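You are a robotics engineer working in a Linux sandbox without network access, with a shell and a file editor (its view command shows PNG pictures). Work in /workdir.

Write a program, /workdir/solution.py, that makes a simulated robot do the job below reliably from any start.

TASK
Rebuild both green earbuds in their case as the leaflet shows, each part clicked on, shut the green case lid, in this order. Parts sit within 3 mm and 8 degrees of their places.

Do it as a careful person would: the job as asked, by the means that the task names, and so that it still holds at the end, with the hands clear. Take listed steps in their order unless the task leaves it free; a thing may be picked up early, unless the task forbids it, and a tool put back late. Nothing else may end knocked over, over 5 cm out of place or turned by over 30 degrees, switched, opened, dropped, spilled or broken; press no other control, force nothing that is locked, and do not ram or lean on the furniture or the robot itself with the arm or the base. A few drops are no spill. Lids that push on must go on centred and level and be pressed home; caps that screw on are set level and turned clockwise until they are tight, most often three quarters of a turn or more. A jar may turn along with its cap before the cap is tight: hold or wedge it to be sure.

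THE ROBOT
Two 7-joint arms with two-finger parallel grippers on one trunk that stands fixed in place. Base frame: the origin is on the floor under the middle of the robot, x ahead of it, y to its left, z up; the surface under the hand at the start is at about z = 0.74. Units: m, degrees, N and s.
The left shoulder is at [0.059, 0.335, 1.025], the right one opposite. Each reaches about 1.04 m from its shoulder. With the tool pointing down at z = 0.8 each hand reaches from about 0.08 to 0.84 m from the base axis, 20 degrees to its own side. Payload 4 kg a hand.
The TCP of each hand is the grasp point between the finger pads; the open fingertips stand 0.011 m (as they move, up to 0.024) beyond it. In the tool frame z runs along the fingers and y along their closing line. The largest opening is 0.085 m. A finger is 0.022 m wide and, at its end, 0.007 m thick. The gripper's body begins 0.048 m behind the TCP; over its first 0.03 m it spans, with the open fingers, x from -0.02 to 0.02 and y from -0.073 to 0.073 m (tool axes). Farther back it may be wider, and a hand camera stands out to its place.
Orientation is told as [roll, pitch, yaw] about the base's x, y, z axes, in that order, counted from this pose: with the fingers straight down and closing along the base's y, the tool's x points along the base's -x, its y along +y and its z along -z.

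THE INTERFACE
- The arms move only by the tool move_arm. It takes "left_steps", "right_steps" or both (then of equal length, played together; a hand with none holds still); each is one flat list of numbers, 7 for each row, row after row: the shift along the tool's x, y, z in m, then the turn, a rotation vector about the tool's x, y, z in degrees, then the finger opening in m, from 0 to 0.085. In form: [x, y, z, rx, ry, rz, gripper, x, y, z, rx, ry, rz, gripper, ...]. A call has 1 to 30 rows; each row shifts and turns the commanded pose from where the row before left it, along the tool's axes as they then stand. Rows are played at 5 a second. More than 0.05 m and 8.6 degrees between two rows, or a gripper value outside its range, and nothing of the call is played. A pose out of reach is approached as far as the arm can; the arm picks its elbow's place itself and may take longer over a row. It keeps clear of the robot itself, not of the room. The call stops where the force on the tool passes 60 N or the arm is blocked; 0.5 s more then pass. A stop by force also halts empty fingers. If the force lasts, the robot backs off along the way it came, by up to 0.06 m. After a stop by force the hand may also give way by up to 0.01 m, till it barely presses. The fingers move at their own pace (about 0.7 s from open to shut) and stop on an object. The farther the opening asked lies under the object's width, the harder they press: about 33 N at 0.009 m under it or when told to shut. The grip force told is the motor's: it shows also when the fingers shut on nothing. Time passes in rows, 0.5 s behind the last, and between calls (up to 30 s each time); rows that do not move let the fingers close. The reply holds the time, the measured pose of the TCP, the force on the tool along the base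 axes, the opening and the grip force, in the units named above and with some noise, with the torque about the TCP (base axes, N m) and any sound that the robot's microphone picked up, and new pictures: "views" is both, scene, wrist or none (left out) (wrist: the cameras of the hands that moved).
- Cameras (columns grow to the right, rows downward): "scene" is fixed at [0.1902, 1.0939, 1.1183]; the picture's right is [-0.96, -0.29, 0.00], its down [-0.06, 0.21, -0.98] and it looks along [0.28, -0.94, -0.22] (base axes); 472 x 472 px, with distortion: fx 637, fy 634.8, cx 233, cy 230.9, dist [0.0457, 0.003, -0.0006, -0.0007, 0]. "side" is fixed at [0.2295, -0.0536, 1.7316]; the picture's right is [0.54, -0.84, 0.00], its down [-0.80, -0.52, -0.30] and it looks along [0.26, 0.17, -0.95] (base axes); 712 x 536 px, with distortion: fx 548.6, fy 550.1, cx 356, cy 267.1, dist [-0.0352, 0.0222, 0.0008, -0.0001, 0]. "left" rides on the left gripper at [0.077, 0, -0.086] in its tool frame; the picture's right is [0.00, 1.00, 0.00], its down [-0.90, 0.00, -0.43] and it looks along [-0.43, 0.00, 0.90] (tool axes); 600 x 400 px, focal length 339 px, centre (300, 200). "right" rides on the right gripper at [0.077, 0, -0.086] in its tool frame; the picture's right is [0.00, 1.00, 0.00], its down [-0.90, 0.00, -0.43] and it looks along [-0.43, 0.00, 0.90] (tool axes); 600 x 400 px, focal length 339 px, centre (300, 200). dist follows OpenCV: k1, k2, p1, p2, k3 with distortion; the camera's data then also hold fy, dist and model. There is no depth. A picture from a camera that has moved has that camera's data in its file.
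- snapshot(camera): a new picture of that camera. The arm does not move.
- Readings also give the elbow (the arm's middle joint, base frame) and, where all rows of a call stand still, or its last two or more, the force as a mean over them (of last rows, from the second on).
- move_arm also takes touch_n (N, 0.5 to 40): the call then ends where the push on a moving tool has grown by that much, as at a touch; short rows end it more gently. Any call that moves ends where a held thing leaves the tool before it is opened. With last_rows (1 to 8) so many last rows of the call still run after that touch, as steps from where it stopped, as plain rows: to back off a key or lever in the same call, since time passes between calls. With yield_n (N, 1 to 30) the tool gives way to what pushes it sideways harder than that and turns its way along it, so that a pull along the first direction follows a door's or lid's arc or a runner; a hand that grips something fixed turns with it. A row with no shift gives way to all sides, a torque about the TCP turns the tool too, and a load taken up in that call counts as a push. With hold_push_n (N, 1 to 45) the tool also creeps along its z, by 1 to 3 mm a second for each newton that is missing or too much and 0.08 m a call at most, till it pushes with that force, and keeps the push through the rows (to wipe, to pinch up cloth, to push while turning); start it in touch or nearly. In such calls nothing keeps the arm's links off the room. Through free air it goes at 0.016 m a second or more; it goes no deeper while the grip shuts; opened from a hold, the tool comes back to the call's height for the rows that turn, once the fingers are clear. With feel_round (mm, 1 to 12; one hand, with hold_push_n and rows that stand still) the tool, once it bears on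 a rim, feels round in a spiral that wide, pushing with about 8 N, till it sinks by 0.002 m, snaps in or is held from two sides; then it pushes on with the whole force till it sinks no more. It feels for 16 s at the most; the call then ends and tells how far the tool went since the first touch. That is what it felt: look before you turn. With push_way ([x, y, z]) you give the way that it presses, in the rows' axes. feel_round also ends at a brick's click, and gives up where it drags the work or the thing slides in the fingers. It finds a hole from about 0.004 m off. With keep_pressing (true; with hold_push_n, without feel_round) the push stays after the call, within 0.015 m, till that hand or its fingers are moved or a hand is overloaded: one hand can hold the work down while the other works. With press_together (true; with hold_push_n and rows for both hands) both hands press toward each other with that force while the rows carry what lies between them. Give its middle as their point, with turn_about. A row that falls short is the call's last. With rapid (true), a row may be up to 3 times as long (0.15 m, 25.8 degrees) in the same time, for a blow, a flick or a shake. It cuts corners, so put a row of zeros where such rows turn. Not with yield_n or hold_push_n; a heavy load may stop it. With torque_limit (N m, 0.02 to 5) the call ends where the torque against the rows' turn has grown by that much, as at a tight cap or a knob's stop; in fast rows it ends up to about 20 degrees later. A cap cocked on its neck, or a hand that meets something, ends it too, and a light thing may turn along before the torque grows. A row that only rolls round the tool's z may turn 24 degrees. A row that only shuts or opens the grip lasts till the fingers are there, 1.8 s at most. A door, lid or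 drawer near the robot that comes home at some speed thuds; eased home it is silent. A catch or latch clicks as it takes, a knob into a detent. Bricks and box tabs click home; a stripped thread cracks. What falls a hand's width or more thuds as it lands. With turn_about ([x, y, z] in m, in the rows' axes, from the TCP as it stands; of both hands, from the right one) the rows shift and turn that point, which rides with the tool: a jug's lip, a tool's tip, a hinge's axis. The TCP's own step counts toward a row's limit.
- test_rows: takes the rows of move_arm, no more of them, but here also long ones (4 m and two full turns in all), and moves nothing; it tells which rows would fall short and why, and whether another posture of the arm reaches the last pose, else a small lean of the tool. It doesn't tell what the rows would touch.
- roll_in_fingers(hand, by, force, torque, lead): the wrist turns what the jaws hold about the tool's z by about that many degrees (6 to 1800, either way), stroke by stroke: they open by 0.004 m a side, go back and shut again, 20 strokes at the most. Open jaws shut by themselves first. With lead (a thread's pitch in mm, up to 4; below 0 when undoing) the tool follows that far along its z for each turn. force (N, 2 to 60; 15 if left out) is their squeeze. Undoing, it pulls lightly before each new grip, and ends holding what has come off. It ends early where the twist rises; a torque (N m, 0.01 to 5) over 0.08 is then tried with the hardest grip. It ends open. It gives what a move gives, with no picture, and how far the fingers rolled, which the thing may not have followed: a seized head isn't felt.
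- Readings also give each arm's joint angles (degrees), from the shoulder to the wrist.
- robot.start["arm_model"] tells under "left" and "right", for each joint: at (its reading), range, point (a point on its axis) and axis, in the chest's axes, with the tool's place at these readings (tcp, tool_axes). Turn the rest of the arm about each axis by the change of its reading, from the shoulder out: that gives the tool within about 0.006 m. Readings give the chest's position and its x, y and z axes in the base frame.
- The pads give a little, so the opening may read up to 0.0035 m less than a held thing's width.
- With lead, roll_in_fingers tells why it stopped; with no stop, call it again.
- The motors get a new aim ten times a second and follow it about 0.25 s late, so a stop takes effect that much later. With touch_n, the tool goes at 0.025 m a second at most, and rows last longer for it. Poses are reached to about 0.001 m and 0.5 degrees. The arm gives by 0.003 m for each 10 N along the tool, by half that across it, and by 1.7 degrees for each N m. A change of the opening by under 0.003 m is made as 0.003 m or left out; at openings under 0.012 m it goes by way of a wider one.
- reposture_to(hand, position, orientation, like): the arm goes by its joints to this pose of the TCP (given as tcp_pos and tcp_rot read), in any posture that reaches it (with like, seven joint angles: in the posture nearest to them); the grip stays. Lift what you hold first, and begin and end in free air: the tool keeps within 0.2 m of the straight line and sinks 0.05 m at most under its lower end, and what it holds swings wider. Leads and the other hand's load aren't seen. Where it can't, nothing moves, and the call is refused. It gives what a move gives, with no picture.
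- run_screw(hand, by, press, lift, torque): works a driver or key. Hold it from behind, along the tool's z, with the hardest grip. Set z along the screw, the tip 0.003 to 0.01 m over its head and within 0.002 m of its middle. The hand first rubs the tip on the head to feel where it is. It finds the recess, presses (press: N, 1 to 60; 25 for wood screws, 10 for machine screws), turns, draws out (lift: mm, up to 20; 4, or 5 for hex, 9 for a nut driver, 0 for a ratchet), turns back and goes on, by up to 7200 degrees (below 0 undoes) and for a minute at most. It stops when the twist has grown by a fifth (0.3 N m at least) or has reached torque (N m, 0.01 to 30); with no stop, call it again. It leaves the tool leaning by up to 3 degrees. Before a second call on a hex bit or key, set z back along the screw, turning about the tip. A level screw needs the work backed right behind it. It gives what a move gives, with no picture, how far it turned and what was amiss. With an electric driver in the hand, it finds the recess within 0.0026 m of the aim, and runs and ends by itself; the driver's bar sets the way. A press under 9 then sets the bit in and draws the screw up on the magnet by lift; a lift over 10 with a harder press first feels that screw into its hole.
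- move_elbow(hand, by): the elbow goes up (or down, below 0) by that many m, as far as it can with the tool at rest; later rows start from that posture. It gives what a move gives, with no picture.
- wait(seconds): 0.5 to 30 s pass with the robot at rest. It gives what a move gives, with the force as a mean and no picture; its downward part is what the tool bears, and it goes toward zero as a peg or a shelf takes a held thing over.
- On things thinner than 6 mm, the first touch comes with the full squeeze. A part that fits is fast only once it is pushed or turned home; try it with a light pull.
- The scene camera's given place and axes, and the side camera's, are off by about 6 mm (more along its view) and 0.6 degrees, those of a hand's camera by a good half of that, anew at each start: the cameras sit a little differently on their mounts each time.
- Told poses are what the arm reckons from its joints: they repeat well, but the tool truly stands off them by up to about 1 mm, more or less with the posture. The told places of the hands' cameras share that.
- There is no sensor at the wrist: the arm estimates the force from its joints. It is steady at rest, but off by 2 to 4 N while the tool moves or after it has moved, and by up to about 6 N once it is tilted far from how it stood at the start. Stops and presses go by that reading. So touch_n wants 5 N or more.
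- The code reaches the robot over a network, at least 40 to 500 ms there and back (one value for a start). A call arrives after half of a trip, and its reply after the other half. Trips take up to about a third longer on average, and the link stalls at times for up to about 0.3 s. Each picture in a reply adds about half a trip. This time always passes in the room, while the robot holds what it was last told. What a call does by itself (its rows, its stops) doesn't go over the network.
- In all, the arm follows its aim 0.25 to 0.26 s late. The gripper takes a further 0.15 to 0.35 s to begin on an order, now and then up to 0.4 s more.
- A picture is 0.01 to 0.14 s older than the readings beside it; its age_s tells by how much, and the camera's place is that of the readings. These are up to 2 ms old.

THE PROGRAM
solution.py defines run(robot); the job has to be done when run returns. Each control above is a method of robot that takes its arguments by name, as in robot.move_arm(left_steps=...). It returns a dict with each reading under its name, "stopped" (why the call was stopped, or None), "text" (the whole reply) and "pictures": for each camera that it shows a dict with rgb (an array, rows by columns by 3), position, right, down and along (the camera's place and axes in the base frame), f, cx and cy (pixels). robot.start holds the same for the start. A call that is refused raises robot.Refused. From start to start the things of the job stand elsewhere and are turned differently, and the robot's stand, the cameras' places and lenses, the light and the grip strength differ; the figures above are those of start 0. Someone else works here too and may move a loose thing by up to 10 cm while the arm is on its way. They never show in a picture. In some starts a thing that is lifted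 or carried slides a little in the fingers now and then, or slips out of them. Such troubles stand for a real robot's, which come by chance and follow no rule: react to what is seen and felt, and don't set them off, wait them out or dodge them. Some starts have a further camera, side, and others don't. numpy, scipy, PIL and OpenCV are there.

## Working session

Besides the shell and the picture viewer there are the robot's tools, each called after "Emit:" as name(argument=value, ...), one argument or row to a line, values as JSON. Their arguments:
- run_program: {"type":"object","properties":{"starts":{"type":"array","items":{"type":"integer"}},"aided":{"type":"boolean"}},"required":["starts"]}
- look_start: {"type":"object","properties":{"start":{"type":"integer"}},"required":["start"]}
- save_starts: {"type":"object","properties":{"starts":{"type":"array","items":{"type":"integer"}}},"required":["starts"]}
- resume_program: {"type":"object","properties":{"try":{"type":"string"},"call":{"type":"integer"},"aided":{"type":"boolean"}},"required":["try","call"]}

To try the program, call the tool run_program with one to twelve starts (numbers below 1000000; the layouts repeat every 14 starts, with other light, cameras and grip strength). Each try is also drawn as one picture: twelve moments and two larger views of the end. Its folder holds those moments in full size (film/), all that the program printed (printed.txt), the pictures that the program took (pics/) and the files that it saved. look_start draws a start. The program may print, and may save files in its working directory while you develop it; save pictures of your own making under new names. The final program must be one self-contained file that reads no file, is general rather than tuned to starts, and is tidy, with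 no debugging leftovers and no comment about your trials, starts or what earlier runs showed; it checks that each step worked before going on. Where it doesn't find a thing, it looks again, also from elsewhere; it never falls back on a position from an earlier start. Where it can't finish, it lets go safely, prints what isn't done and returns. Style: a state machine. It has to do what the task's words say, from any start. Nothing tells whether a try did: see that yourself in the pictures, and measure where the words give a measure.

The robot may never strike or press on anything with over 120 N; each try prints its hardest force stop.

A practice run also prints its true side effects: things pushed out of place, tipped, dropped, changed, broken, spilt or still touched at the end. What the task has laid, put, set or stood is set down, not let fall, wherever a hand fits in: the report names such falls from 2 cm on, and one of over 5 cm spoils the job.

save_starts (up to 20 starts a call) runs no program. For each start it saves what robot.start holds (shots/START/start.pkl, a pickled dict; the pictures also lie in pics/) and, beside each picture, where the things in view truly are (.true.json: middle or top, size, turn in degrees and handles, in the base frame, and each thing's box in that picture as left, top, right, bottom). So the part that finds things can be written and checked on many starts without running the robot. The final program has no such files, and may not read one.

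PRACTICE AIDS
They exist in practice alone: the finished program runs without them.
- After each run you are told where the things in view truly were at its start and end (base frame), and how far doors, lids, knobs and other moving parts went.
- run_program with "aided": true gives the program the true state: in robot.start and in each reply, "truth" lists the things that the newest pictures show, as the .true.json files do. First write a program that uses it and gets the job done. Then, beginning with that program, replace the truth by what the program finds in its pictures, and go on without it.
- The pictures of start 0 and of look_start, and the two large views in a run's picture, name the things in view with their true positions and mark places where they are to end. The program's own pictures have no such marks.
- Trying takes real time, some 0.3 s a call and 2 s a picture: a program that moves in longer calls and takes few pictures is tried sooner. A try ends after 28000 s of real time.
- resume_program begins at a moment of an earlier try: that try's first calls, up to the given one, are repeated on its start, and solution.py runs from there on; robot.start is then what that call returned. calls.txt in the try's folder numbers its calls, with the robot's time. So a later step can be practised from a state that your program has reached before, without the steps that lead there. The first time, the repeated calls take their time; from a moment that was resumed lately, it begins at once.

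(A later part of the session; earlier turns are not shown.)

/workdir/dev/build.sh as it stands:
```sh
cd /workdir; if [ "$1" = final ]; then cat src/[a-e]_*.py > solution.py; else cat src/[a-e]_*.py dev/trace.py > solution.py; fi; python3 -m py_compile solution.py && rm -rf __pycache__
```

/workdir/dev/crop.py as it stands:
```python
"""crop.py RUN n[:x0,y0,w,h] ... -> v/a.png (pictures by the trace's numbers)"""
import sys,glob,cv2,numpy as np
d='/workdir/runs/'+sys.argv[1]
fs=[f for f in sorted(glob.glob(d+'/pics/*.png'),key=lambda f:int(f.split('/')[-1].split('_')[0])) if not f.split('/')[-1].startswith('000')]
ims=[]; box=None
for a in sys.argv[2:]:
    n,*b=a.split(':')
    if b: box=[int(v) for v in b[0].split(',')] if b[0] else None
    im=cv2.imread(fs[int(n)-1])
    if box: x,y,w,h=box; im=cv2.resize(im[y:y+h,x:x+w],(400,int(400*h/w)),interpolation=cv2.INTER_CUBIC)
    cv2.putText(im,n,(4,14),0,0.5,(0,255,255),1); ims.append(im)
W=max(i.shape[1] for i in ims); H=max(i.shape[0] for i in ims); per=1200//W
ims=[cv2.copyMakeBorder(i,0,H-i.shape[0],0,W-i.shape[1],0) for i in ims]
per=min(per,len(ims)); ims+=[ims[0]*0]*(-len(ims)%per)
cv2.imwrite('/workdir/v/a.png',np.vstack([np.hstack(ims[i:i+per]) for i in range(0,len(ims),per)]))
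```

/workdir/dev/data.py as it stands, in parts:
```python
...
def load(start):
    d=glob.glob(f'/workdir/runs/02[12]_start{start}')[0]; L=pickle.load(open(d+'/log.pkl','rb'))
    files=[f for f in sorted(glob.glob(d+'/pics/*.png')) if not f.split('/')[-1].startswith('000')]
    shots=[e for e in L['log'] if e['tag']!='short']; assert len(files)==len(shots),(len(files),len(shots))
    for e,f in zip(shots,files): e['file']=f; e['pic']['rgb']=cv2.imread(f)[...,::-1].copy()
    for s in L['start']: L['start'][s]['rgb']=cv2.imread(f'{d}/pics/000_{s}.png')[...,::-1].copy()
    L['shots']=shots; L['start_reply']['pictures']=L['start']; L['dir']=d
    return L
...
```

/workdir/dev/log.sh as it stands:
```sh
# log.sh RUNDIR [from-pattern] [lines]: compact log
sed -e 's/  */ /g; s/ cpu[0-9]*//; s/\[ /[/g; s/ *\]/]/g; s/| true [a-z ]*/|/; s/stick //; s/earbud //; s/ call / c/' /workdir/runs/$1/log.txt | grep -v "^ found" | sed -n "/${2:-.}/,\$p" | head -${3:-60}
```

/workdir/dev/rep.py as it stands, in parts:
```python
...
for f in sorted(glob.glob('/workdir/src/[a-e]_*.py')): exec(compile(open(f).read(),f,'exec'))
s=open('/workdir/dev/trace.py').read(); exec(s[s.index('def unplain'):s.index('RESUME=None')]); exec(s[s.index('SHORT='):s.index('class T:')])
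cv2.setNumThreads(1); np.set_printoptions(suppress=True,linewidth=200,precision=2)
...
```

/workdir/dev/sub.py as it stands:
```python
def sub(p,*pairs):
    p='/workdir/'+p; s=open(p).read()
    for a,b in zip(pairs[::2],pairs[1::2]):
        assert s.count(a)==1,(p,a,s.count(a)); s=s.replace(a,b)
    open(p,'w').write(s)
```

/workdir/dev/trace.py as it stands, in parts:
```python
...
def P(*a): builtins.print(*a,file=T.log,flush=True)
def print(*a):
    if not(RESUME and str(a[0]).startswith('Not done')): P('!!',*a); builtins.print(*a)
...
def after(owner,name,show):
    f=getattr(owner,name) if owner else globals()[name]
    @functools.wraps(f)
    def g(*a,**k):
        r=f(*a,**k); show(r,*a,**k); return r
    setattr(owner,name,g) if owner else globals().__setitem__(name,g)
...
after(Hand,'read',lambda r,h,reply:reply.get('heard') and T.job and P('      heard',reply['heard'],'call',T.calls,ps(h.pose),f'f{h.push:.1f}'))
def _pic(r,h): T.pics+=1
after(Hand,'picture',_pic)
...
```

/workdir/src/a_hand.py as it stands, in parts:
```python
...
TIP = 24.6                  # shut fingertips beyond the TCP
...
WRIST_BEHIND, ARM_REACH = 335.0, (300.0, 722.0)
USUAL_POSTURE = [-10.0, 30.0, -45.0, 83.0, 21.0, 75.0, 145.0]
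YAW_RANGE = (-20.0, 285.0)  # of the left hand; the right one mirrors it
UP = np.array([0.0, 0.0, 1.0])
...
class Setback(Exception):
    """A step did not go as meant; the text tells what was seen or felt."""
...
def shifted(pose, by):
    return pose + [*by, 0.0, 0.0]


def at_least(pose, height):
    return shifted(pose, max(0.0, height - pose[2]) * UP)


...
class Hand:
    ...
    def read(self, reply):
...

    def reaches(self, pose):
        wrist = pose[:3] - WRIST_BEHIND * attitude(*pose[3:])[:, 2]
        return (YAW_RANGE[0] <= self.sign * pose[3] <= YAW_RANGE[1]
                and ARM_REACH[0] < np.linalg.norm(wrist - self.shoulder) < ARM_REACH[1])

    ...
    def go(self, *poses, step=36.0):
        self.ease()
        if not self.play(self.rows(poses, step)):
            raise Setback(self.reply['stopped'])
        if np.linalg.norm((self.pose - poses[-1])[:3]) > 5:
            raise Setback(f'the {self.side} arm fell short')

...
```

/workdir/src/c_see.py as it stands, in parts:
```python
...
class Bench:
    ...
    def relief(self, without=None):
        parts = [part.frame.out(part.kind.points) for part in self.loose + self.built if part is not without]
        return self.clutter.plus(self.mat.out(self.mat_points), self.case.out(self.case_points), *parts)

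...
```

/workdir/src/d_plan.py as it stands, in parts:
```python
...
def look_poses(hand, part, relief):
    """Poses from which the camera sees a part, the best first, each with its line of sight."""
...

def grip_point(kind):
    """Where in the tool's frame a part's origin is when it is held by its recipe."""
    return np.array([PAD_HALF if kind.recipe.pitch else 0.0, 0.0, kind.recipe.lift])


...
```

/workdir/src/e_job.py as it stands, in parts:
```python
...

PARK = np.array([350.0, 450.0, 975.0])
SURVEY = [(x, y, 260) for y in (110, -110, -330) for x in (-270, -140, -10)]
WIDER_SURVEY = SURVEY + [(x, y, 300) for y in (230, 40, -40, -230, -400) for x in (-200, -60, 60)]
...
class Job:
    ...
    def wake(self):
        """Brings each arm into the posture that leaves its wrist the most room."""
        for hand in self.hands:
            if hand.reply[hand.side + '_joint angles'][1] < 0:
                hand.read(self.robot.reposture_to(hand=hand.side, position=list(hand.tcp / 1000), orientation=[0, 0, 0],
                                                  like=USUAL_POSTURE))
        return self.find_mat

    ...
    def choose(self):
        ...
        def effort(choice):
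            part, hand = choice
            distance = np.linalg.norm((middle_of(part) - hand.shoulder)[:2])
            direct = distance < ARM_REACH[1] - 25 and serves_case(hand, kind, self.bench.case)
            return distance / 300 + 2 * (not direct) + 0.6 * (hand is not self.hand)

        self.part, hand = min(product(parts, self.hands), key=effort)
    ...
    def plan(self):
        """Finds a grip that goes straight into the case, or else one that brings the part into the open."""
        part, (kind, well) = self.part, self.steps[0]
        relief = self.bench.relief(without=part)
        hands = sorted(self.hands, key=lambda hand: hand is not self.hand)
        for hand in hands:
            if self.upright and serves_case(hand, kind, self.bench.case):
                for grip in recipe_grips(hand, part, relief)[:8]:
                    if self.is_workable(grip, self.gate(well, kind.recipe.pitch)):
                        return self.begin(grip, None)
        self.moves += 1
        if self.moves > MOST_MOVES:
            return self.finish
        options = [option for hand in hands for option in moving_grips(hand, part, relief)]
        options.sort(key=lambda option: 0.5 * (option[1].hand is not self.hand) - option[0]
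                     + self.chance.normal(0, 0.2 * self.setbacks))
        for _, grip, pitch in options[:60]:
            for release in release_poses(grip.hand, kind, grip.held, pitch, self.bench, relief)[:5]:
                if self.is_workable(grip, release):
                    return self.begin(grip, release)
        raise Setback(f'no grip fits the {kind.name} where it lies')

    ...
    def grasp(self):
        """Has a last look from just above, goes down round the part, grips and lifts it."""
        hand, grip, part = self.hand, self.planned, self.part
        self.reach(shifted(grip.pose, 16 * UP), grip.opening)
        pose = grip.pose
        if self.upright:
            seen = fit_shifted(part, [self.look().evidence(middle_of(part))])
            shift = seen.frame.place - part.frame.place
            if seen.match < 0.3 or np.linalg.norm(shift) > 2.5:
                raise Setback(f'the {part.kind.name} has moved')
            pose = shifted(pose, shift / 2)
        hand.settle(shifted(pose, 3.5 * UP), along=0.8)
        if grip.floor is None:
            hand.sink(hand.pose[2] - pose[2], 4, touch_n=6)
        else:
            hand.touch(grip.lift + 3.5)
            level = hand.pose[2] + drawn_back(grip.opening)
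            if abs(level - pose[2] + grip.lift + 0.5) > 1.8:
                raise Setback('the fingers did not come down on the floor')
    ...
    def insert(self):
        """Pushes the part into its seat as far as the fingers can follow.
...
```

Emit:
save_starts(
  starts=[15,16,17,18,19,20,21,23,24,25,26,27,29,30,32,33,34,35,36,49],
)

```text
shots/15: start.pkl, pics/000_scene.true.json, pics/000_right.true.json, pics/000_left.true.json, pics/000_side.true.json
shots/16: start.pkl, pics/000_scene.true.json, pics/000_right.true.json, pics/000_left.true.json, pics/000_side.true.json
shots/17: start.pkl, pics/000_scene.true.json, pics/000_right.true.json, pics/000_left.true.json, pics/000_side.true.json
shots/18: start.pkl, pics/000_scene.true.json, pics/000_right.true.json, pics/000_left.true.json, pics/000_side.true.json
shots/19: start.pkl, pics/000_scene.true.json, pics/000_right.true.json, pics/000_left.true.json, pics/000_side.true.json
shots/20: start.pkl, pics/000_scene.true.json, pics/000_right.true.json, pics/000_left.true.json, pics/000_side.true.json
shots/21: start.pkl, pics/000_scene.true.json, pics/000_right.true.json, pics/000_left.true.json, pics/000_side.true.json
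shots/23: start.pkl, pics/000_scene.true.json, pics/000_right.true.json, pics/000_left.true.json, pics/000_side.true.json
shots/24: start.pkl, pics/000_scene.true.json, pics/000_right.true.json, pics/000_left.true.json, pics/000_side.true.json
shots/25: start.pkl, pics/000_scene.true.json, pics/000_right.true.json, pics/000_left.true.json, pics/000_side.true.json
shots/26: start.pkl, pics/000_scene.true.json, pics/000_right.true.json, pics/000_left.true.json, pics/000_side.true.json
shots/27: start.pkl, pics/000_scene.true.json, pics/000_right.true.json, pics/000_left.true.json, pics/000_side.true.json
shots/29: start.pkl, pics/000_scene.true.json, pics/000_right.true.json, pics/000_left.true.json, pics/000_side.true.json
shots/30: start.pkl, pics/000_scene.true.json, pics/000_right.true.json, pics/000_left.true.json, pics/000_side.true.json
shots/32: start.pkl, pics/000_scene.true.json, pics/000_right.true.json, pics/000_left.true.json, pics/000_side.true.json
shots/33: start.pkl, pics/000_scene.true.json, pics/000_right.true.json, pics/000_left.true.json, pics/000_side.true.json
shots/34: start.pkl, pics/000_scene.true.json, pics/000_right.true.json, pics/000_left.true.json, pics/000_side.true.json
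shots/35: start.pkl, pics/000_scene.true.json, pics/000_right.true.json, pics/000_left.true.json, pics/000_side.true.json
shots/36: start.pkl, pics/000_scene.true.json, pics/000_right.true.json, pics/000_left.true.json, pics/000_side.true.json
shots/49: start.pkl, pics/000_scene.true.json, pics/000_right.true.json, pics/000_left.true.json, pics/000_side.true.json
```

```bash
cd /workdir && cat runs/048_start15/log.txt | sed 's/  */ /g' | cut -c1-620 | sed -n '5,6p'; python3 - <<'E'
import pickle,glob,numpy as np
for f in sorted(glob.glob('shots/*/start.pkl'),key=lambda f:int(f.split('/')[1]))[14:]:
    s=pickle.load(open(f,'rb')); r=lambda k:np.round(s[k]).astype(int).tolist()
    for side in('left','right'):
        j=s[side+'_joint angles']
        if not(j[1]>0 and j[2]<0 and j[6]>120): print(f.split('/')[1],side,r(side+'_joint angles'),s[side+'_elbow'],s[side+'_tcp_pos'])
E
```

```text
right [12.0, 56.6, 64.8, 67.9, -49.6, 82.9, -134.3] 8 ['[ 72.1 -364.3 133.8] y0 p0', '[ 33.7 -259.5 38. ] y-150 p0', '[ 33.7 -259.5 1.1] y-150 p0', '[ 33.7 -259.5 38. ] y-150 p0', '[-59.9 154.8 38. ] y-30 p0', '[-59.9 154.8 5.1] y-30 p0'] right hand would fall short: row 2, 3, 4, 5, 6, 7, 8 (row 2: joint 7 at its end (1 is at the shoulder); short by 0.02 m and 23.0 degrees; another posture of the arm reaches the last pose)
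right [12.0, 56.6, 64.8, 67.9, -49.6, 82.9, -134.3] 8 ['[ 72.1 -364.3 133.8] y0 p0', '[ 16.6 -272.4 38. ] y-143 p0', '[ 16.6 -272.4 1.1] y-143 p0', '[ 16.6 -272.4 38. ] y-143 p0', '[-40.8 145.4 38. ] y-30 p0', '[-40.8 145.4 5.1] y-30 p0'] right hand would fall short: row 2, 3, 4, 5, 6, 7, 8 (row 2: joint 7 at its end (1 is at the shoulder); short by 0.017 m and 17.0 degrees; another posture of the arm reaches the last pose)
15 right [25, 36, 53, 80, -28, 78, -152] [0.2901, -0.2299, 1.363] [0.5643, -0.3684, 0.9854]
36 right [115, -37, 76, 94, 36, 95, 142] [0.1729, -0.5491, 1.366] [0.4156, -0.3509, 1.087]
49 left [132, -46, 80, 94, 45, 95, 128] [0.267, 0.545, 1.322] [0.4565, 0.2957, 1.0433]
```

```bash
cd /workdir && grep -n "found\|^study\|seen" runs/046_start4/log.txt | sed -e 's/  */ /g; s/ cpu[0-9]*//; s/\[ /[/g; s/ *\]/]/g; s/| true [a-z ]*/|/; s/stick //; s/earbud //; s/ call / c/' | grep -v study | cut -c1-400 | sed -n '1,22p'
```

```text
7: found r tip[-103 -26]1.0; eaker[-135 -29]1.0; r tip[-139 22]1.0; eaker[66 58]1.0; body[103 -231]1.0; dome[-88 -66]0.9; dome[-63 18]0.9; m lid[10 155]0.9; m lid[23 -124]0.9; body[-101 -172]0.8; ttery[35 62]0.8; ttery[-19 -62]0.7; board[-37 -106]0.6; board[-54 60]0.5; eaker[-289 -37]0.4
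9: seen body [-101.2 -172.5 6.9] y162 t0 s451 m0.96 False 3 pic27 |[-100.9 -172.1 6.] y-18.0 T0
17: seen body [-49.8 -150.8 6.8] y11 t0 s415 m0.92 True 3 pic30 |[-49.9 -150.1 7.] y-169.0 T0
35: seen body [103.8 -230.6 2.8] y-94 t0 s437 m0.96 True 3 pic37 |[103.7 -230.1 2.] y86.0 T0
53: seen battery [-18.4 -61.7 8.] y116 t10 s76 m0.91 False 3 pic44 |[-18.3 -62.1 8.] y-64.0 T11
61: seen battery [-59.6 -19.9 6.] y-0 t0 s80 m0.87 True 3 pic47 |[-59.3 -20.1 6.] y180.0 T0
80: seen battery [35.6 61.7 6.] y75 t0 s77 m0.89 True 3 pic54 |[36.1 61.9 6.] y-105.0 T0
90: seen battery [-58.7 -19.4 6.] y-0 t0 s75 m0.87 True 3 pic58 |[-58.9 -19.1 6.] y180.0 T0
109: seen stem board [-54. 60.3 5.1] y110 t0 s69 m0.87 True 3 pic65 |[-53.9 60.9 5.] y-70.0 T0
125: seen stem board [-37.7 -105. 8.6] y78 t84 s12 m0.40 False 3 pic72 |[-38.9 -104.1 7.] y-102.0 T90
133: seen stem board [-58.9 -17.1 5.1] y-1 t180 s98 m0.95 False 3 pic75 |[-58.9 -17.1 5.] y179.0 T180
142: seen stem board [-58.6 -22.5 7.] y-0 t90 s13 m0.32 False 3 pic78 |[-58.9 -21.1 7.] y0.0 T90
155: seen stem board [-58.6 -20.9 7.] y-0 t90 s23 m0.58 False 3 pic81 |[-58.9 -21.1 7.] y179.0 T90
164: seen stem board [-59.1 -22.5 5.1] y0 t0 s68 m0.88 True 3 pic84 |[-58.9 -22.1 5.] y0.0 T0
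180: seen stem lid [10.1 154.8 7.] y69 t0 s199 m0.98 True 3 pic91 |[10.1 154.9 7.] y-111.0 T0
199: seen body [110. -47.2 6.8] y50 t0 s-0 m0.00 False 3 pic99 |[50.1 -108.1 7.] y-106.0 T0
203: found r tip[-103 -26]1.0; eaker[-134 -29]1.0; r tip[-139 22]1.0; dome[-87 -66]0.9; dome[-62 18]0.9; m lid[51 -108]0.8; eaker[67 58]0.8
205: seen stem lid [50.5 -108. 7.] y74 t0 s199 m0.98 True 3 pic111 |[50.7 -108.1 7.] y-106.0 T0
222: seen speaker [-134. -28.7 3.2] y0 t0 s77 m1.00 True 3 pic118 |[-134.3 -29.1 3.] y140.0 T0
238: seen speaker [66.3 58.5 7.2] y-0 t0 s78 m0.98 True 3 pic125 |[66.1 58.9 7.] y4.0 T0
254: seen dome [-62.9 18.3 10.2] y0 t0 s209 m0.98 True 3 pic132 |[-62.9 18.9 11.] y70.0 T0
272: seen dome [-87.5 -65.6 10.2] y-0 t0 s209 m0.98 True 3 pic140 |[-87.9 -65.1 11.] y121.0 T0
```

```bash
cd /workdir && cat > /tmp/e.py <<'E'
import sys; sys.path.insert(0,'/workdir/dev')
from sub import sub
sub('src/e_job.py',
"""            if hand.reply[hand.side + '_joint angles'][1] < 0:
                hand.read(self.robot.reposture_to(hand=hand.side, position=list(hand.tcp / 1000), orientation=[0, 0, 0],
                                                  like=USUAL_POSTURE))
""","""            if not hand.has_usual_posture():
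                hand.go(at_least(hand.pose, ALOFT[2]))
                hand.take_usual_posture(ALOFT * [1, hand.sign, 1])
                if not hand.has_usual_posture():
                    raise Setback(f'the {hand.side} arm did not change its posture')
""",
"PARK = np.array([350.0, 450.0, 975.0])\n","PARK, ALOFT = np.array([350.0, 450.0, 975.0]), np.array([450.0, 300.0, 1060.0])\n",
"""            if seen.match < 0.3 or np.linalg.norm(shift) > 2.5:
                raise Setback(f'the {part.kind.name} has moved')
            pose = shifted(pose, shift / 2)""","""            if seen.match < -0.1 or np.linalg.norm(shift) > 2.5:
                raise Setback(f'the {part.kind.name} has moved')
            pose = shifted(pose, shift / 2 * (seen.match > 0.5))""",
"""            return distance / 300 + 2 * (not direct) + 0.6 * (hand is not self.hand)
""","""            blind = not can_see(hand, part, self.bench.relief(without=part))
            return distance / 300 + 0.6 * (hand is not self.hand) + 2 * (not direct) + 9 * blind
""",
"""        hands = sorted(self.hands, key=lambda hand: hand is not self.hand)
        for hand in hands:
            if self.upright""","""        hands = [self.hand] + [hand for hand in self.hands if hand is not self.hand and can_see(hand, part, relief)]
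        for hand in hands:
            if self.upright""")
sub('src/a_hand.py',"    def reaches(self, pose):",'''    def has_usual_posture(self):
        return np.abs(self.reply[self.side + '_joint angles'] - USUAL_POSTURE).max() < 75

    def take_usual_posture(self, place):
        self.read(self.robot.reposture_to(hand=self.side, position=((place + TIP * UP) / 1000).tolist(),
                                          orientation=[0, 0, 0], like=USUAL_POSTURE.tolist()))

    def reaches(self, pose):''',"USUAL_POSTURE = [-10.0, 30.0, -45.0, 83.0, 21.0, 75.0, 145.0]","USUAL_POSTURE = np.array([-10.0, 30.0, -45.0, 83.0, 21.0, 75.0, 145.0])")
sub('src/d_plan.py',"def grip_point(kind):",'''def can_see(hand, part, relief):
    """Whether this hand's camera can look at the part from two sides."""
    sights = [sight for _, sight in look_poses(hand, part, relief)]
    return any(sights[0] @ sight < 0.9 for sight in sights)


def grip_point(kind):''')
sub('dev/trace.py',"def _pic(r,h)","after(Hand,'take_usual_posture',lambda r,h,p:P('    posture',h.reply[h.side+'_joint angles'],h.pose.round()))\ndef _pic(r,h)")
E
python3 /tmp/e.py && sh dev/build.sh && cat > dev/sum.sh <<'E'
# sum.sh RUNPREFIX [context]: setbacks with context
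for d in /workdir/runs/$1*; do echo "== $(basename $d) $(tail -1 $d/log.txt)"; grep -v "^    found\|Not done\|Both earbuds" $d/log.txt | grep -B${2:-3} '^!!\|POP\|heard pop\|dab False' | grep -v '^--' | sed -e 's/  */ /g; s/ cpu[0-9]*//; s/\[ /[/g; s/ *\]/]/g; s/| true [a-z ]*/|/; s/stick //; s/earbud //; s/ call / c/' | cut -c1-150 | head -${3:-20}; done
E
```

```text
(no output)
```

Emit:
run_program(
  starts=[15,49,36,5,6,0],
)

```text
start 15: the program ran to its end; ended at 1534 s after 1074 calls; force stops 0; side effects: none; picture: runs/050_start15/film.png
truly, at the start (base frame, m): earbud body middle [0.389, -0.254, 0.742], turned -175.0 degrees; earbud body middle [0.583, -0.386, 0.742], turned 37.0 degrees; stick battery middle [0.587, 0.039, 0.746], turned -63.0 degrees; stem board middle [0.57, -0.017, 0.745], turned -85.0 degrees; stem lid middle [0.485, -0.102, 0.747], turned -94.0 degrees; earbud speaker middle [0.342, -0.193, 0.743], turned -131.0 degrees; earbud dome middle [0.669, 0.111, 0.747], turned 68.0 degrees; soft ear tip middle [0.384, 0.0, 0.744], turned -31.0 degrees; stick battery middle [0.498, -0.226, 0.746], turned -98.0 degrees; stem board middle [0.566, -0.191, 0.748], turned -68.0 degrees; stem lid middle [0.575, -0.262, 0.747], turned -79.0 degrees; earbud speaker middle [0.491, -0.17, 0.747], turned 84.0 degrees; earbud dome middle [0.639, -0.01, 0.749], turned 52.0 degrees; soft ear tip middle [0.41, -0.195, 0.744], turned -171.0 degrees; green case lid middle [0.611, -0.12, 0.777], turned to 106.0 degrees (shut 0.0, open 106.0); repaired phone middle [0.701, -0.462, 0.783], turned -90.0 degrees
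truly, at the end (base frame, m): earbud body middle [0.56, -0.106, 0.751], turned 180.0 degrees; earbud body middle [0.56, -0.133, 0.751], turned 180.0 degrees; stick battery middle [0.57, -0.133, 0.753], turned -1.0 degrees; stem board middle [0.57, -0.133, 0.756], turned 1.0 degrees; stem lid middle [0.569, -0.106, 0.756], turned -1.0 degrees; earbud speaker middle [0.548, -0.105, 0.754], turned -145.0 degrees; earbud dome middle [0.547, -0.106, 0.761], turned 68.0 degrees; soft ear tip middle [0.547, -0.106, 0.767], turned -36.0 degrees; stick battery middle [0.57, -0.106, 0.753], turned -1.0 degrees; stem board middle [0.57, -0.106, 0.756], turned 179.0 degrees; stem lid middle [0.569, -0.133, 0.756], turned -1.0 degrees; earbud speaker middle [0.547, -0.133, 0.755], turned 83.0 degrees; earbud dome middle [0.547, -0.133, 0.761], turned 48.0 degrees; soft ear tip middle [0.547, -0.133, 0.767], turned -177.0 degrees; green case lid middle [0.559, -0.12, 0.768], turned to -0.0 degrees (shut 0.0, open 106.0); purple lead middle [0.42, -0.494, 0.742]
truly, parts that move: green case lid turns from 0 (shut) to 106 (open) degrees: 106 at the start, -0 to 106 on the way, -0 at the end
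Both earbuds are built and the lid is shut.

start 49: the program ran to its end; ended at 2235 s after 1378 calls; force stops 0; side effects: none; picture: runs/050_start49/film.png
truly, at the start (base frame, m): earbud body middle [0.406, 0.129, 0.742], turned -31.0 degrees; earbud body middle [0.528, 0.232, 0.747], turned -3.0 degrees; stick battery middle [0.59, 0.146, 0.746], turned -96.0 degrees; stem board middle [0.531, 0.139, 0.746], turned -79.0 degrees; stem lid middle [0.604, 0.201, 0.747], turned -67.0 degrees; earbud speaker middle [0.483, 0.125, 0.747], turned -28.0 degrees; earbud dome middle [0.387, 0.231, 0.747], turned -104.0 degrees; soft ear tip middle [0.476, 0.074, 0.748], turned 67.0 degrees; stick battery middle [0.603, -0.036, 0.746], turned -107.0 degrees; stem board middle [0.596, 0.007, 0.745], turned -114.0 degrees; stem lid middle [0.577, -0.047, 0.747], turned -92.0 degrees; earbud speaker middle [0.504, 0.034, 0.747], turned 44.0 degrees; earbud dome middle [0.568, -0.186, 0.747], turned 149.0 degrees; soft ear tip middle [0.42, 0.033, 0.744], turned 147.0 degrees; green case lid middle [0.611, 0.08, 0.777], turned to 106.0 degrees (shut 0.0, open 106.0); green earbud case middle [0.558, 0.08, 0.748], turned -90.0 degrees
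truly, at the end (base frame, m): earbud body middle [0.559, 0.093, 0.751], turned -178.0 degrees; earbud body middle [0.559, 0.067, 0.751], turned -180.0 degrees; stick battery middle [0.568, 0.093, 0.753], turned 2.0 degrees; stem board middle [0.568, 0.093, 0.756], turned 2.0 degrees; stem lid middle [0.568, 0.093, 0.756], turned -178.0 degrees; earbud speaker middle [0.546, 0.093, 0.754], turned -25.0 degrees; earbud dome middle [0.538, 0.08, 0.759], turned -82.0 degrees; soft ear tip middle [0.476, 0.074, 0.748], turned 67.0 degrees; stick battery middle [0.569, 0.067, 0.753], turned 179.0 degrees; stem board middle [0.569, 0.067, 0.756], turned 180.0 degrees; stem lid middle [0.569, 0.067, 0.756], turned 1.0 degrees; earbud speaker middle [0.547, 0.066, 0.755], turned 44.0 degrees; earbud dome middle [0.547, 0.103, 0.76], turned 145.0 degrees; soft ear tip middle [0.42, 0.033, 0.744], turned 147.0 degrees; green case lid middle [0.611, 0.081, 0.777], turned to 106.0 degrees (shut 0.0, open 106.0); orange lead middle [0.42, -0.412, 0.742]
truly, parts that move: green case lid turns from 0 (shut) to 106 (open) degrees: 106 at the start, 102.8 to 106.1 on the way, 106 at the end
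insert: stopped in row 5 (left hand): the held thing left the tool; the commanded pose is now the measured one
insert: the dome does not find its seat
insert: the dome does not find its seat
No dome is in sight.
No dome is in sight.
No dome is in sight.
No dome is in sight.
Not done: the dome of the left earbud.
Not done: the dome of the right earbud.
Not done: the ear tip of the left earbud.
Not done: the ear tip of the right earbud.
Not done: shutting the lid.

start 36: the program ran to its end; ended at 2445 s after 1633 calls; force stops 0; side effects: none; picture: runs/050_start36/film.png
truly, at the start (base frame, m): earbud body middle [0.483, -0.179, 0.746], turned -30.0 degrees; earbud body middle [0.375, 0.013, 0.742], turned -54.0 degrees; stick battery middle [0.491, -0.081, 0.746], turned -69.0 degrees; stem board middle [0.519, -0.061, 0.745], turned -81.0 degrees; stem lid middle [0.554, -0.038, 0.748], turned -69.0 degrees; earbud speaker middle [0.36, 0.101, 0.743], turned 106.0 degrees; earbud dome middle [0.652, -0.198, 0.747], turned -170.0 degrees; soft ear tip middle [0.602, -0.028, 0.748], turned 118.0 degrees; stick battery middle [0.602, -0.226, 0.746], turned -57.0 degrees; stem board middle [0.537, -0.196, 0.747], turned -80.0 degrees; stem lid middle [0.587, -0.273, 0.747], turned -81.0 degrees; earbud speaker middle [0.404, -0.344, 0.743], turned 94.0 degrees; earbud dome middle [0.595, 0.034, 0.751], turned 25.0 degrees; soft ear tip middle [0.492, 0.005, 0.748], turned 27.0 degrees; green case lid middle [0.611, -0.12, 0.777], turned to 106.0 degrees (shut 0.0, open 106.0); green earbud case middle [0.558, -0.12, 0.748], turned -90.0 degrees
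truly, at the end (base frame, m): earbud body middle [0.56, -0.134, 0.751], turned -180.0 degrees; earbud body middle [0.561, -0.107, 0.751], turned 180.0 degrees; stick battery middle [0.57, -0.107, 0.753], turned -1.0 degrees; stem board middle [0.569, -0.134, 0.756], turned -179.0 degrees; stem lid middle [0.569, -0.134, 0.756], turned -180.0 degrees; earbud speaker middle [0.547, -0.134, 0.755], turned 102.0 degrees; earbud dome middle [0.547, -0.134, 0.761], turned -171.0 degrees; soft ear tip middle [0.548, -0.107, 0.767], turned 115.0 degrees; stick battery middle [0.569, -0.134, 0.753], turned 0.0 degrees; stem board middle [0.57, -0.107, 0.756], turned 0.0 degrees; stem lid middle [0.57, -0.107, 0.756], turned 0.0 degrees; earbud speaker middle [0.548, -0.107, 0.754], turned 95.0 degrees; earbud dome middle [0.548, -0.107, 0.761], turned 25.0 degrees; soft ear tip middle [0.494, -0.122, 0.748], turned -66.0 degrees; green case lid middle [0.612, -0.12, 0.777], turned to 106.0 degrees (shut 0.0, open 106.0); purple lead middle [0.42, -0.494, 0.742]
truly, parts that move: green case lid turns from 0 (shut) to 106 (open) degrees: 106 at the start, 105.8 to 106 on the way, 106 at the end
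bring: the stem board has slid in the fingers
bring: stopped in row 3 (right hand): the held thing left the tool; the commanded pose is now the measured one
set_down: stopped in row 22 (right hand): the held thing left the tool; the commanded pose is now the measured one
plan: no grip fits the ear tip where it lies
study: the stick battery is no longer where it was seen
study: there is no good view of the speaker
plan: no grip fits the ear tip where it lies
Not done: the ear tip of the right earbud.
Not done: shutting the lid.

start 5: the program ran to its end; ended at 2028 s after 1524 calls; force stops 0; side effects: none; picture: runs/050_start5/film.png
truly, at the start (base frame, m): earbud body middle [0.678, 0.214, 0.747], turned 15.0 degrees; earbud body middle [0.454, -0.117, 0.742], turned -35.0 degrees; stick battery middle [0.568, 0.184, 0.746], turned -70.0 degrees; stem board middle [0.615, 0.104, 0.747], turned -83.0 degrees; stem lid middle [0.649, 0.149, 0.747], turned -100.0 degrees; earbud speaker middle [0.449, 0.108, 0.743], turned 87.0 degrees; earbud dome middle [0.499, 0.172, 0.75], turned -72.0 degrees; soft ear tip middle [0.555, 0.089, 0.748], turned -170.0 degrees; stick battery middle [0.531, 0.02, 0.746], turned -113.0 degrees; stem board middle [0.611, -0.039, 0.748], turned -118.0 degrees; stem lid middle [0.533, -0.031, 0.747], turned -79.0 degrees; earbud speaker middle [0.612, 0.19, 0.747], turned 138.0 degrees; earbud dome middle [0.664, -0.206, 0.747], turned 69.0 degrees; soft ear tip middle [0.652, -0.107, 0.748], turned 32.0 degrees; green case lid middle [0.661, 0.03, 0.777], turned to 106.0 degrees (shut 0.0, open 106.0); purple wide plug middle [0.58, -0.318, 0.744], turned -90.0 degrees
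truly, at the end (base frame, m): earbud body middle [0.61, 0.017, 0.751], turned -180.0 degrees; earbud body middle [0.61, 0.044, 0.751], turned 180.0 degrees; stick battery middle [0.62, 0.017, 0.753], turned -180.0 degrees; stem board middle [0.62, 0.044, 0.756], turned 180.0 degrees; stem lid middle [0.62, 0.017, 0.756], turned -180.0 degrees; earbud speaker middle [0.597, 0.044, 0.755], turned 85.0 degrees; earbud dome middle [0.598, 0.017, 0.761], turned 106.0 degrees; soft ear tip middle [0.598, 0.017, 0.767], turned -171.0 degrees; stick battery middle [0.62, 0.044, 0.753], turned 0.0 degrees; stem board middle [0.62, 0.017, 0.756], turned 0.0 degrees; stem lid middle [0.619, 0.044, 0.756], turned -1.0 degrees; earbud speaker middle [0.598, 0.017, 0.755], turned 139.0 degrees; earbud dome middle [0.597, 0.044, 0.761], turned 69.0 degrees; soft ear tip middle [0.597, 0.044, 0.767], turned 35.0 degrees; green case lid middle [0.609, 0.03, 0.768], turned to -0.0 degrees (shut 0.0, open 106.0); orange lead middle [0.47, -0.462, 0.742]
truly, parts that move: green case lid turns from 0 (shut) to 106 (open) degrees: 106 at the start, 0 to 106 on the way, -0 at the end
grasp: the earbud body has moved
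grasp: the fingers missed the earbud body
grasp: the fingers missed the stem board
grasp: the fingers missed the stem board
insert: stopped in row 5 (left hand): the held thing left the tool; the commanded pose is now the measured one
grasp: the fingers missed the stem lid
Both earbuds are built and the lid is shut.

start 6: the program ran to its end; ended at 1386 s after 854 calls; force stops 0; side effects: none; picture: runs/050_start6/film.png
truly, at the start (base frame, m): earbud body middle [0.548, 0.001, 0.746], turned -165.0 degrees; earbud body middle [0.464, 0.113, 0.742], turned -85.0 degrees; stick battery middle [0.644, -0.009, 0.746], turned -113.0 degrees; stem board middle [0.619, 0.091, 0.745], turned -102.0 degrees; stem lid middle [0.641, 0.044, 0.747], turned -96.0 degrees; earbud speaker middle [0.699, -0.037, 0.743], turned -84.0 degrees; earbud dome middle [0.402, -0.025, 0.747], turned 165.0 degrees; soft ear tip middle [0.54, -0.058, 0.748], turned -157.0 degrees; stick battery middle [0.529, -0.187, 0.747], turned -87.0 degrees; stem board middle [0.598, -0.132, 0.747], turned -83.0 degrees; stem lid middle [0.643, -0.193, 0.747], turned -104.0 degrees; earbud speaker middle [0.697, -0.29, 0.743], turned -58.0 degrees; earbud dome middle [0.458, -0.042, 0.747], turned 27.0 degrees; soft ear tip middle [0.533, -0.122, 0.748], turned -130.0 degrees; green case lid middle [0.661, -0.07, 0.777], turned to 106.0 degrees (shut 0.0, open 106.0); green earbud case middle [0.608, -0.07, 0.748], turned -90.0 degrees
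truly, at the end (base frame, m): earbud body middle [0.602, -0.074, 0.754], turned -178.0 degrees; earbud body middle [0.61, -0.056, 0.751], turned -180.0 degrees; stick battery middle [0.644, -0.009, 0.746], turned -113.0 degrees; stem board middle [0.619, 0.091, 0.745], turned -102.0 degrees; stem lid middle [0.641, 0.044, 0.747], turned -96.0 degrees; earbud speaker middle [0.699, -0.037, 0.743], turned -84.0 degrees; earbud dome middle [0.402, -0.025, 0.747], turned 165.0 degrees; soft ear tip middle [0.54, -0.058, 0.748], turned -157.0 degrees; stick battery middle [0.529, -0.187, 0.747], turned -87.0 degrees; stem board middle [0.598, -0.132, 0.747], turned -83.0 degrees; stem lid middle [0.643, -0.193, 0.747], turned -104.0 degrees; earbud speaker middle [0.697, -0.29, 0.743], turned -58.0 degrees; earbud dome middle [0.458, -0.042, 0.747], turned 27.0 degrees; soft ear tip middle [0.533, -0.122, 0.748], turned -130.0 degrees; green case lid middle [0.662, -0.07, 0.777], turned to 106.0 degrees (shut 0.0, open 106.0); purple lead middle [0.47, -0.444, 0.742]
truly, parts that move: green case lid turns from 0 (shut) to 106 (open) degrees: 106 at the start, 105.8 to 106 on the way, 106 at the end
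insert: stopped in row 5 (left hand): the held thing left the tool; the commanded pose is now the measured one
insert: the earbud body does not find its seat
insert: the earbud body does not find its seat
insert: the earbud body does not find its seat
insert: the earbud body does not find its seat
No earbud body is in sight.
No earbud body is in sight.
No earbud body is in sight.
No earbud body is in sight.
Not done: the earbud body of the right earbud.
Not done: the stick battery of the left earbud.
Not done: the stick battery of the right earbud.
Not done: the stem board of the left earbud.
Not done: the stem board of the right earbud.
Not done: the stem lid of the left earbud.
Not done: the stem lid of the right earbud.
Not done: the speaker of the left earbud.
Not done: the speaker of the right earbud.
Not done: the dome of the left earbud.
Not done: the dome of the right earbud.
Not done: the ear tip of the left earbud.
Not done: the ear tip of the right earbud.
Not done: shutting the lid.

start 0: the program ran to its end; ended at 1771 s after 1351 calls; force stops 0; side effects: none; picture: runs/050_start0/film.png
truly, at the start (base frame, m): earbud body middle [0.527, -0.205, 0.742], turned -73.0 degrees; earbud body middle [0.477, 0.048, 0.742], turned -10.0 degrees; stick battery middle [0.561, 0.088, 0.746], turned -75.0 degrees; stem board middle [0.542, 0.151, 0.747], turned -94.0 degrees; stem lid middle [0.628, 0.173, 0.747], turned -110.0 degrees; earbud speaker middle [0.408, 0.044, 0.743], turned 81.0 degrees; earbud dome middle [0.446, 0.21, 0.747], turned 99.0 degrees; soft ear tip middle [0.625, -0.362, 0.745], turned -28.0 degrees; stick battery middle [0.553, -0.024, 0.746], turned -110.0 degrees; stem board middle [0.587, -0.052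, 0.747], turned -106.0 degrees; stem lid middle [0.647, -0.059, 0.747], turned -109.0 degrees; earbud speaker middle [0.538, 0.015, 0.747], turned -101.0 degrees; earbud dome middle [0.448, -0.016, 0.747], turned -56.0 degrees; soft ear tip middle [0.701, -0.007, 0.744], turned 163.0 degrees; green case lid middle [0.661, 0.03, 0.777], turned to 106.0 degrees (shut 0.0, open 106.0); purple wide plug middle [0.58, -0.318, 0.744], turned -90.0 degrees
truly, at the end (base frame, m): earbud body middle [0.61, 0.016, 0.751], turned -179.0 degrees; earbud body middle [0.609, 0.043, 0.751], turned -180.0 degrees; stick battery middle [0.619, 0.016, 0.753], turned 1.0 degrees; stem lid middle [0.619, 0.016, 0.756], turned -179.0 degrees; earbud speaker middle [0.597, 0.043, 0.754], turned 79.0 degrees; earbud dome middle [0.597, 0.016, 0.761], turned 100.0 degrees; soft ear tip middle [0.597, 0.016, 0.767], turned -29.0 degrees; stick battery middle [0.619, 0.043, 0.753], turned 0.0 degrees; stem board middle [0.619, 0.043, 0.756], turned 0.0 degrees; stem lid middle [0.619, 0.043, 0.756], turned 0.0 degrees; earbud speaker middle [0.597, 0.016, 0.755], turned -99.0 degrees; earbud dome middle [0.597, 0.043, 0.761], turned -56.0 degrees; soft ear tip middle [0.597, 0.043, 0.767], turned 167.0 degrees; green case lid middle [0.609, 0.03, 0.768], turned to -0.0 degrees (shut 0.0, open 106.0); orange lead middle [0.47, -0.462, 0.742]; purple lead middle [0.47, -0.344, 0.742]
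truly, parts that move: green case lid turns from 0 (shut) to 106 (open) degrees: 106 at the start, -0 to 106.2 on the way, -0 at the end
study: the earbud body is no longer where it was seen
No stem board is in sight.
study: the ear tip is no longer where it was seen
Both earbuds are built and the lid is shut.
```

```bash
cd /workdir; sh dev/sum.sh 050_start49 9 34; sh dev/sum.sh 050_start6 8 20; sh dev/sum.sh 050_start5 7 60 | tail -42
```

```text
== 050_start49 end call 1378 cpu 58
 seen dome [-171.2 151.2 6.2] y0 t0 s232 m0.99 True 3 pic102 
 grip left [-171.2 151.2 3.3] y0 p0 o28.0 sq14.0 floor 740.0 held [0. 0. 3.3] -> False
grasp l dome c814 t1304
 shifted m0.99 s232 [0.33 0.12] pic103
 touch [-170.7 150.7 -1.2] y0 p-0 f4.9 o28.4 g0 
 jaws 14.0 [-171.2 151.2 2.9] y0 p0 f2.1 o16.8 g6 
bring l dome c833 t1334
 inhand [-0.5 -0.4] pic104 [-83.8 9.4 42.2]
insert l dome c839 t1341
!! insert: stopped in row 5 (left hand): the held thing left the tool; the commanded pose is now the measured one
 grip right [10. -265.8 3.3] y0 p0 o28.0 sq14.0 floor 740.0 held [0. 0. 3.3] -> False
grasp r dome c886 t1410
 shifted m0.98 s228 [0.13 0.24] pic117
 touch [11. -265.9 -0.7] y-0 p0 f-0.2 o28.7 g0 
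 jaws 14.0 [9.9 -265.6 3.2] y0 p0 f-2.3 o16.8 g7 
bring r dome c902 t1436
 inhand [-0.3 -0.1] pic118 [-83.2 11.8 41.2]
insert r dome c908 t1445
 outline [0.8 1.3] -0.1 0.68 pic119
 heard pop c915 [-9.6 15.4 26.1] y-0 p-0 f16.8
 heard snap c916 [-9.5 14.6 25.] y0 p-0 f19.8
 touch [-10.1 15.7 24.8] y0 p-0 f0.5 o17.1 g8 
 touch [-9.9 16.1 23.9] y0 p-0 f0.4 o17.1 g8 
 touch [-9.6 15.5 24.1] y0 p-0 f-0.7 o17.1 g8 
 touch [-9.1 15.7 24.] y0 p-0 f1.3 o17.1 g8 
 touch [-10.2 16.2 23.6] y0 p-0 f1.8 o17.1 g8 
 touch [-10. 16.7 23.6] y0 p-0 f0.0 o17.1 g8 
 touch [-10.7 16. 23.6] y0 p-0 f1.2 o17.1 g8 
 touch [-10.4 16.8 23.9] y0 p-0 f0.8 o17.1 g8 
 dab False 5 [-8.6 15.4 24.7] y0 p-0 f1.6 o17.1 g8 
!! insert: the dome does not find its seat
bring r dome c1035 t1673
 inhand [0.4 0.5] pic124 [-84.9 11.3 40.2]
insert r dome c1041 t1680
== 050_start6 end call 854 cpu 47
grasp l body c79 t118
 shifted m1.00 s461 [-0.58 0.07] pic28
 touch [-144.4 192.8 -0.2] y95 p0 f3.3 o20.3 g0 
 jaws 6.5 [-144.7 192.9 0.8] y95 p0 f0.6 o9.6 g12 
bring l body c92 t140
 inhand [-0.6 0.5] pic29 [-85.1 -38.5 40.3]
insert l body c98 t149
 outline [0.4 0.5] -0.3 0.79 pic30
!! insert: stopped in row 5 (left hand): the held thing left the tool; the commanded pose is now the measured one
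 shifted m0.98 s423 [0.19 0.03] pic43
 touch [-49.5 73.9 3.6] y15 p-0 f4.6 o20.0 g0 
 jaws 6.5 [-49.1 73.3 5.3] y14 p0 f1.1 o9.6 g12 
bring r body c165 t246
 inhand [-0.8 0.2] pic44 [-83.9 -39.8 39.4]
insert r body c171 t252
 outline [0.8 -0.4] -0.2 0.98 pic45
 touch [12.6 13.6 13.4] y-0 p0 f3.6 o9.6 g12 
 dab False 45 [13.3 15. 13.4] y0 p-0 f4.0 o9.6 g12 
!! insert: the body does not find its seat
 shifted m0.97 s414 [0.1 -0.42] pic49
 jaws 6.5 [-39.4 -153.5 7.9] y-15 p0 f-0.5 o6.8 g0 
!! grasp: the fingers missed the body
 touch [12.2 -13.3 13.8] y0 p0 f3.0 o0.0 g33 
 press [12.2 -13.3 13.8] y0 p0 f3.0 o0.0 g33 <snap>
study l stem board c453 t612
 seen stem board [6.9 74.5 7.5] y97 t13 s67 m0.89 False 3 pic80 
 grip left [9. 56.6 10.] y97 p12 o13.9 sq4.6 floor None held [-18.2 0.1 -0.2] -> [-77.6 -0.1 4.1] y0 p0
grasp l stem board c466 t627
 jaws 4.6 [9.6 57. 10.7] y97 p12 f-0.6 o4.1 g0 
!! grasp: the fingers missed the stem board
 jaws 8.1 [9.6 57. 10.7] y97 p12 f-0.6 o8.2 g0 
survey l stem board c478 t645
study r stem board c511 t685
 seen stem board [3.2 -69.4 8.] y62 t0 s66 m0.81 False 3 pic92 
 grip right [3.9 -88.9 6.6] y-268 p12 o22.1 sq4.6 floor None held [-19. -0. -4.4] -> [-78.4 -0.1 6.3] y0 p12
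grasp r stem board c521 t700
 jaws 4.6 [3.4 -89.3 6.6] y-267 p12 f0.9 o5.1 g0 
!! grasp: the fingers missed the stem board
grasp l stem board c616 t830
 shifted m0.89 s58 [0.46 0.02] pic108
 touch [-48.8 -0.2 7.2] y-0 p-18 f2.9 o12.2 g0 
 jaws 4.0 [-49. -0.6 7.1] y-0 p-18 f2.1 o6.1 g10 
bring l stem board c629 t846
 inhand [0.2 0.5] pic109 [-84.9 -40.1 35.8]
insert l stem board c635 t851
!! insert: stopped in row 5 (left hand): the held thing left the tool; the commanded pose is now the measured one
study l stem lid c967 t873
 seen stem lid [41.4 119.4 7.] y80 t0 s201 m0.99 True 3 pic150 
 grip left [41.4 119.4 5.3] y80 p0 o18.0 sq3.0 floor 744.0 held [0. 0. 1.3] -> False
grasp l stem lid c977 t1315
 shifted m1.00 s185 [0.15 0.08] pic151
 touch [42. 118.9 3.8] y80 p0 f1.7 o18.0 g0 
 jaws 3.0 [42.5 118.7 8.9] y80 p0 f4.2 o2.4 g0 
!! grasp: the fingers missed the stem lid
bring l speaker c1193 t1598
 inhand [1. 1.] pic177 [-84.6 0.1 38.4]
insert l speaker c1199 t1604
 outline [0.5 -0.] 0.1 1.00 pic178
 touch [-10.4 -13.8 13.8] y0 p0 f2.2 o12.2 g25 
 heard snap c1211 [-10.3 -13.9 13.7] y0 p0 f4.3
 press [-10.3 -13.9 13.7] y0 p0 f4.3 o12.2 g25 snap <snap>
 heard pop c1212 [-10.5 -13.9 14.1] y0 p0 f0.3
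```

```bash
cd /workdir && grep -n "insert\|outline" runs/050_start6/log.txt | tail -6; grep -n "outline" runs/050_start49/log.txt | tail -3;  python3 dev/crop.py 050_start6 30 45 && cp v/a.png v/b.png && python3 dev/crop.py 050_start49 119 125 && python3 -c "
import cv2,numpy as np
cv2.imwrite('v/a.png',np.vstack([cv2.imread('v/b.png'),cv2.imread('v/a.png')]))"
```

```text
75:!! insert: the earbud body does not find its seat
90:insert r earbud body call 477 t782 cpu16
91:    outline [0.8 0.3] -0.4 1.00 pic63
94:!! insert: the earbud body does not find its seat
109:insert r earbud body call 576 t954 cpu17
110:    outline [0.7 0.1] -0.4 0.98 pic69
205:    outline [ 0.6 -0.2] -0.1 1.00 pic99
234:    outline [0.8 1.3] -0.1 0.68 pic119
262:    outline [0.3 1.1] 0.3 0.82 pic125
```

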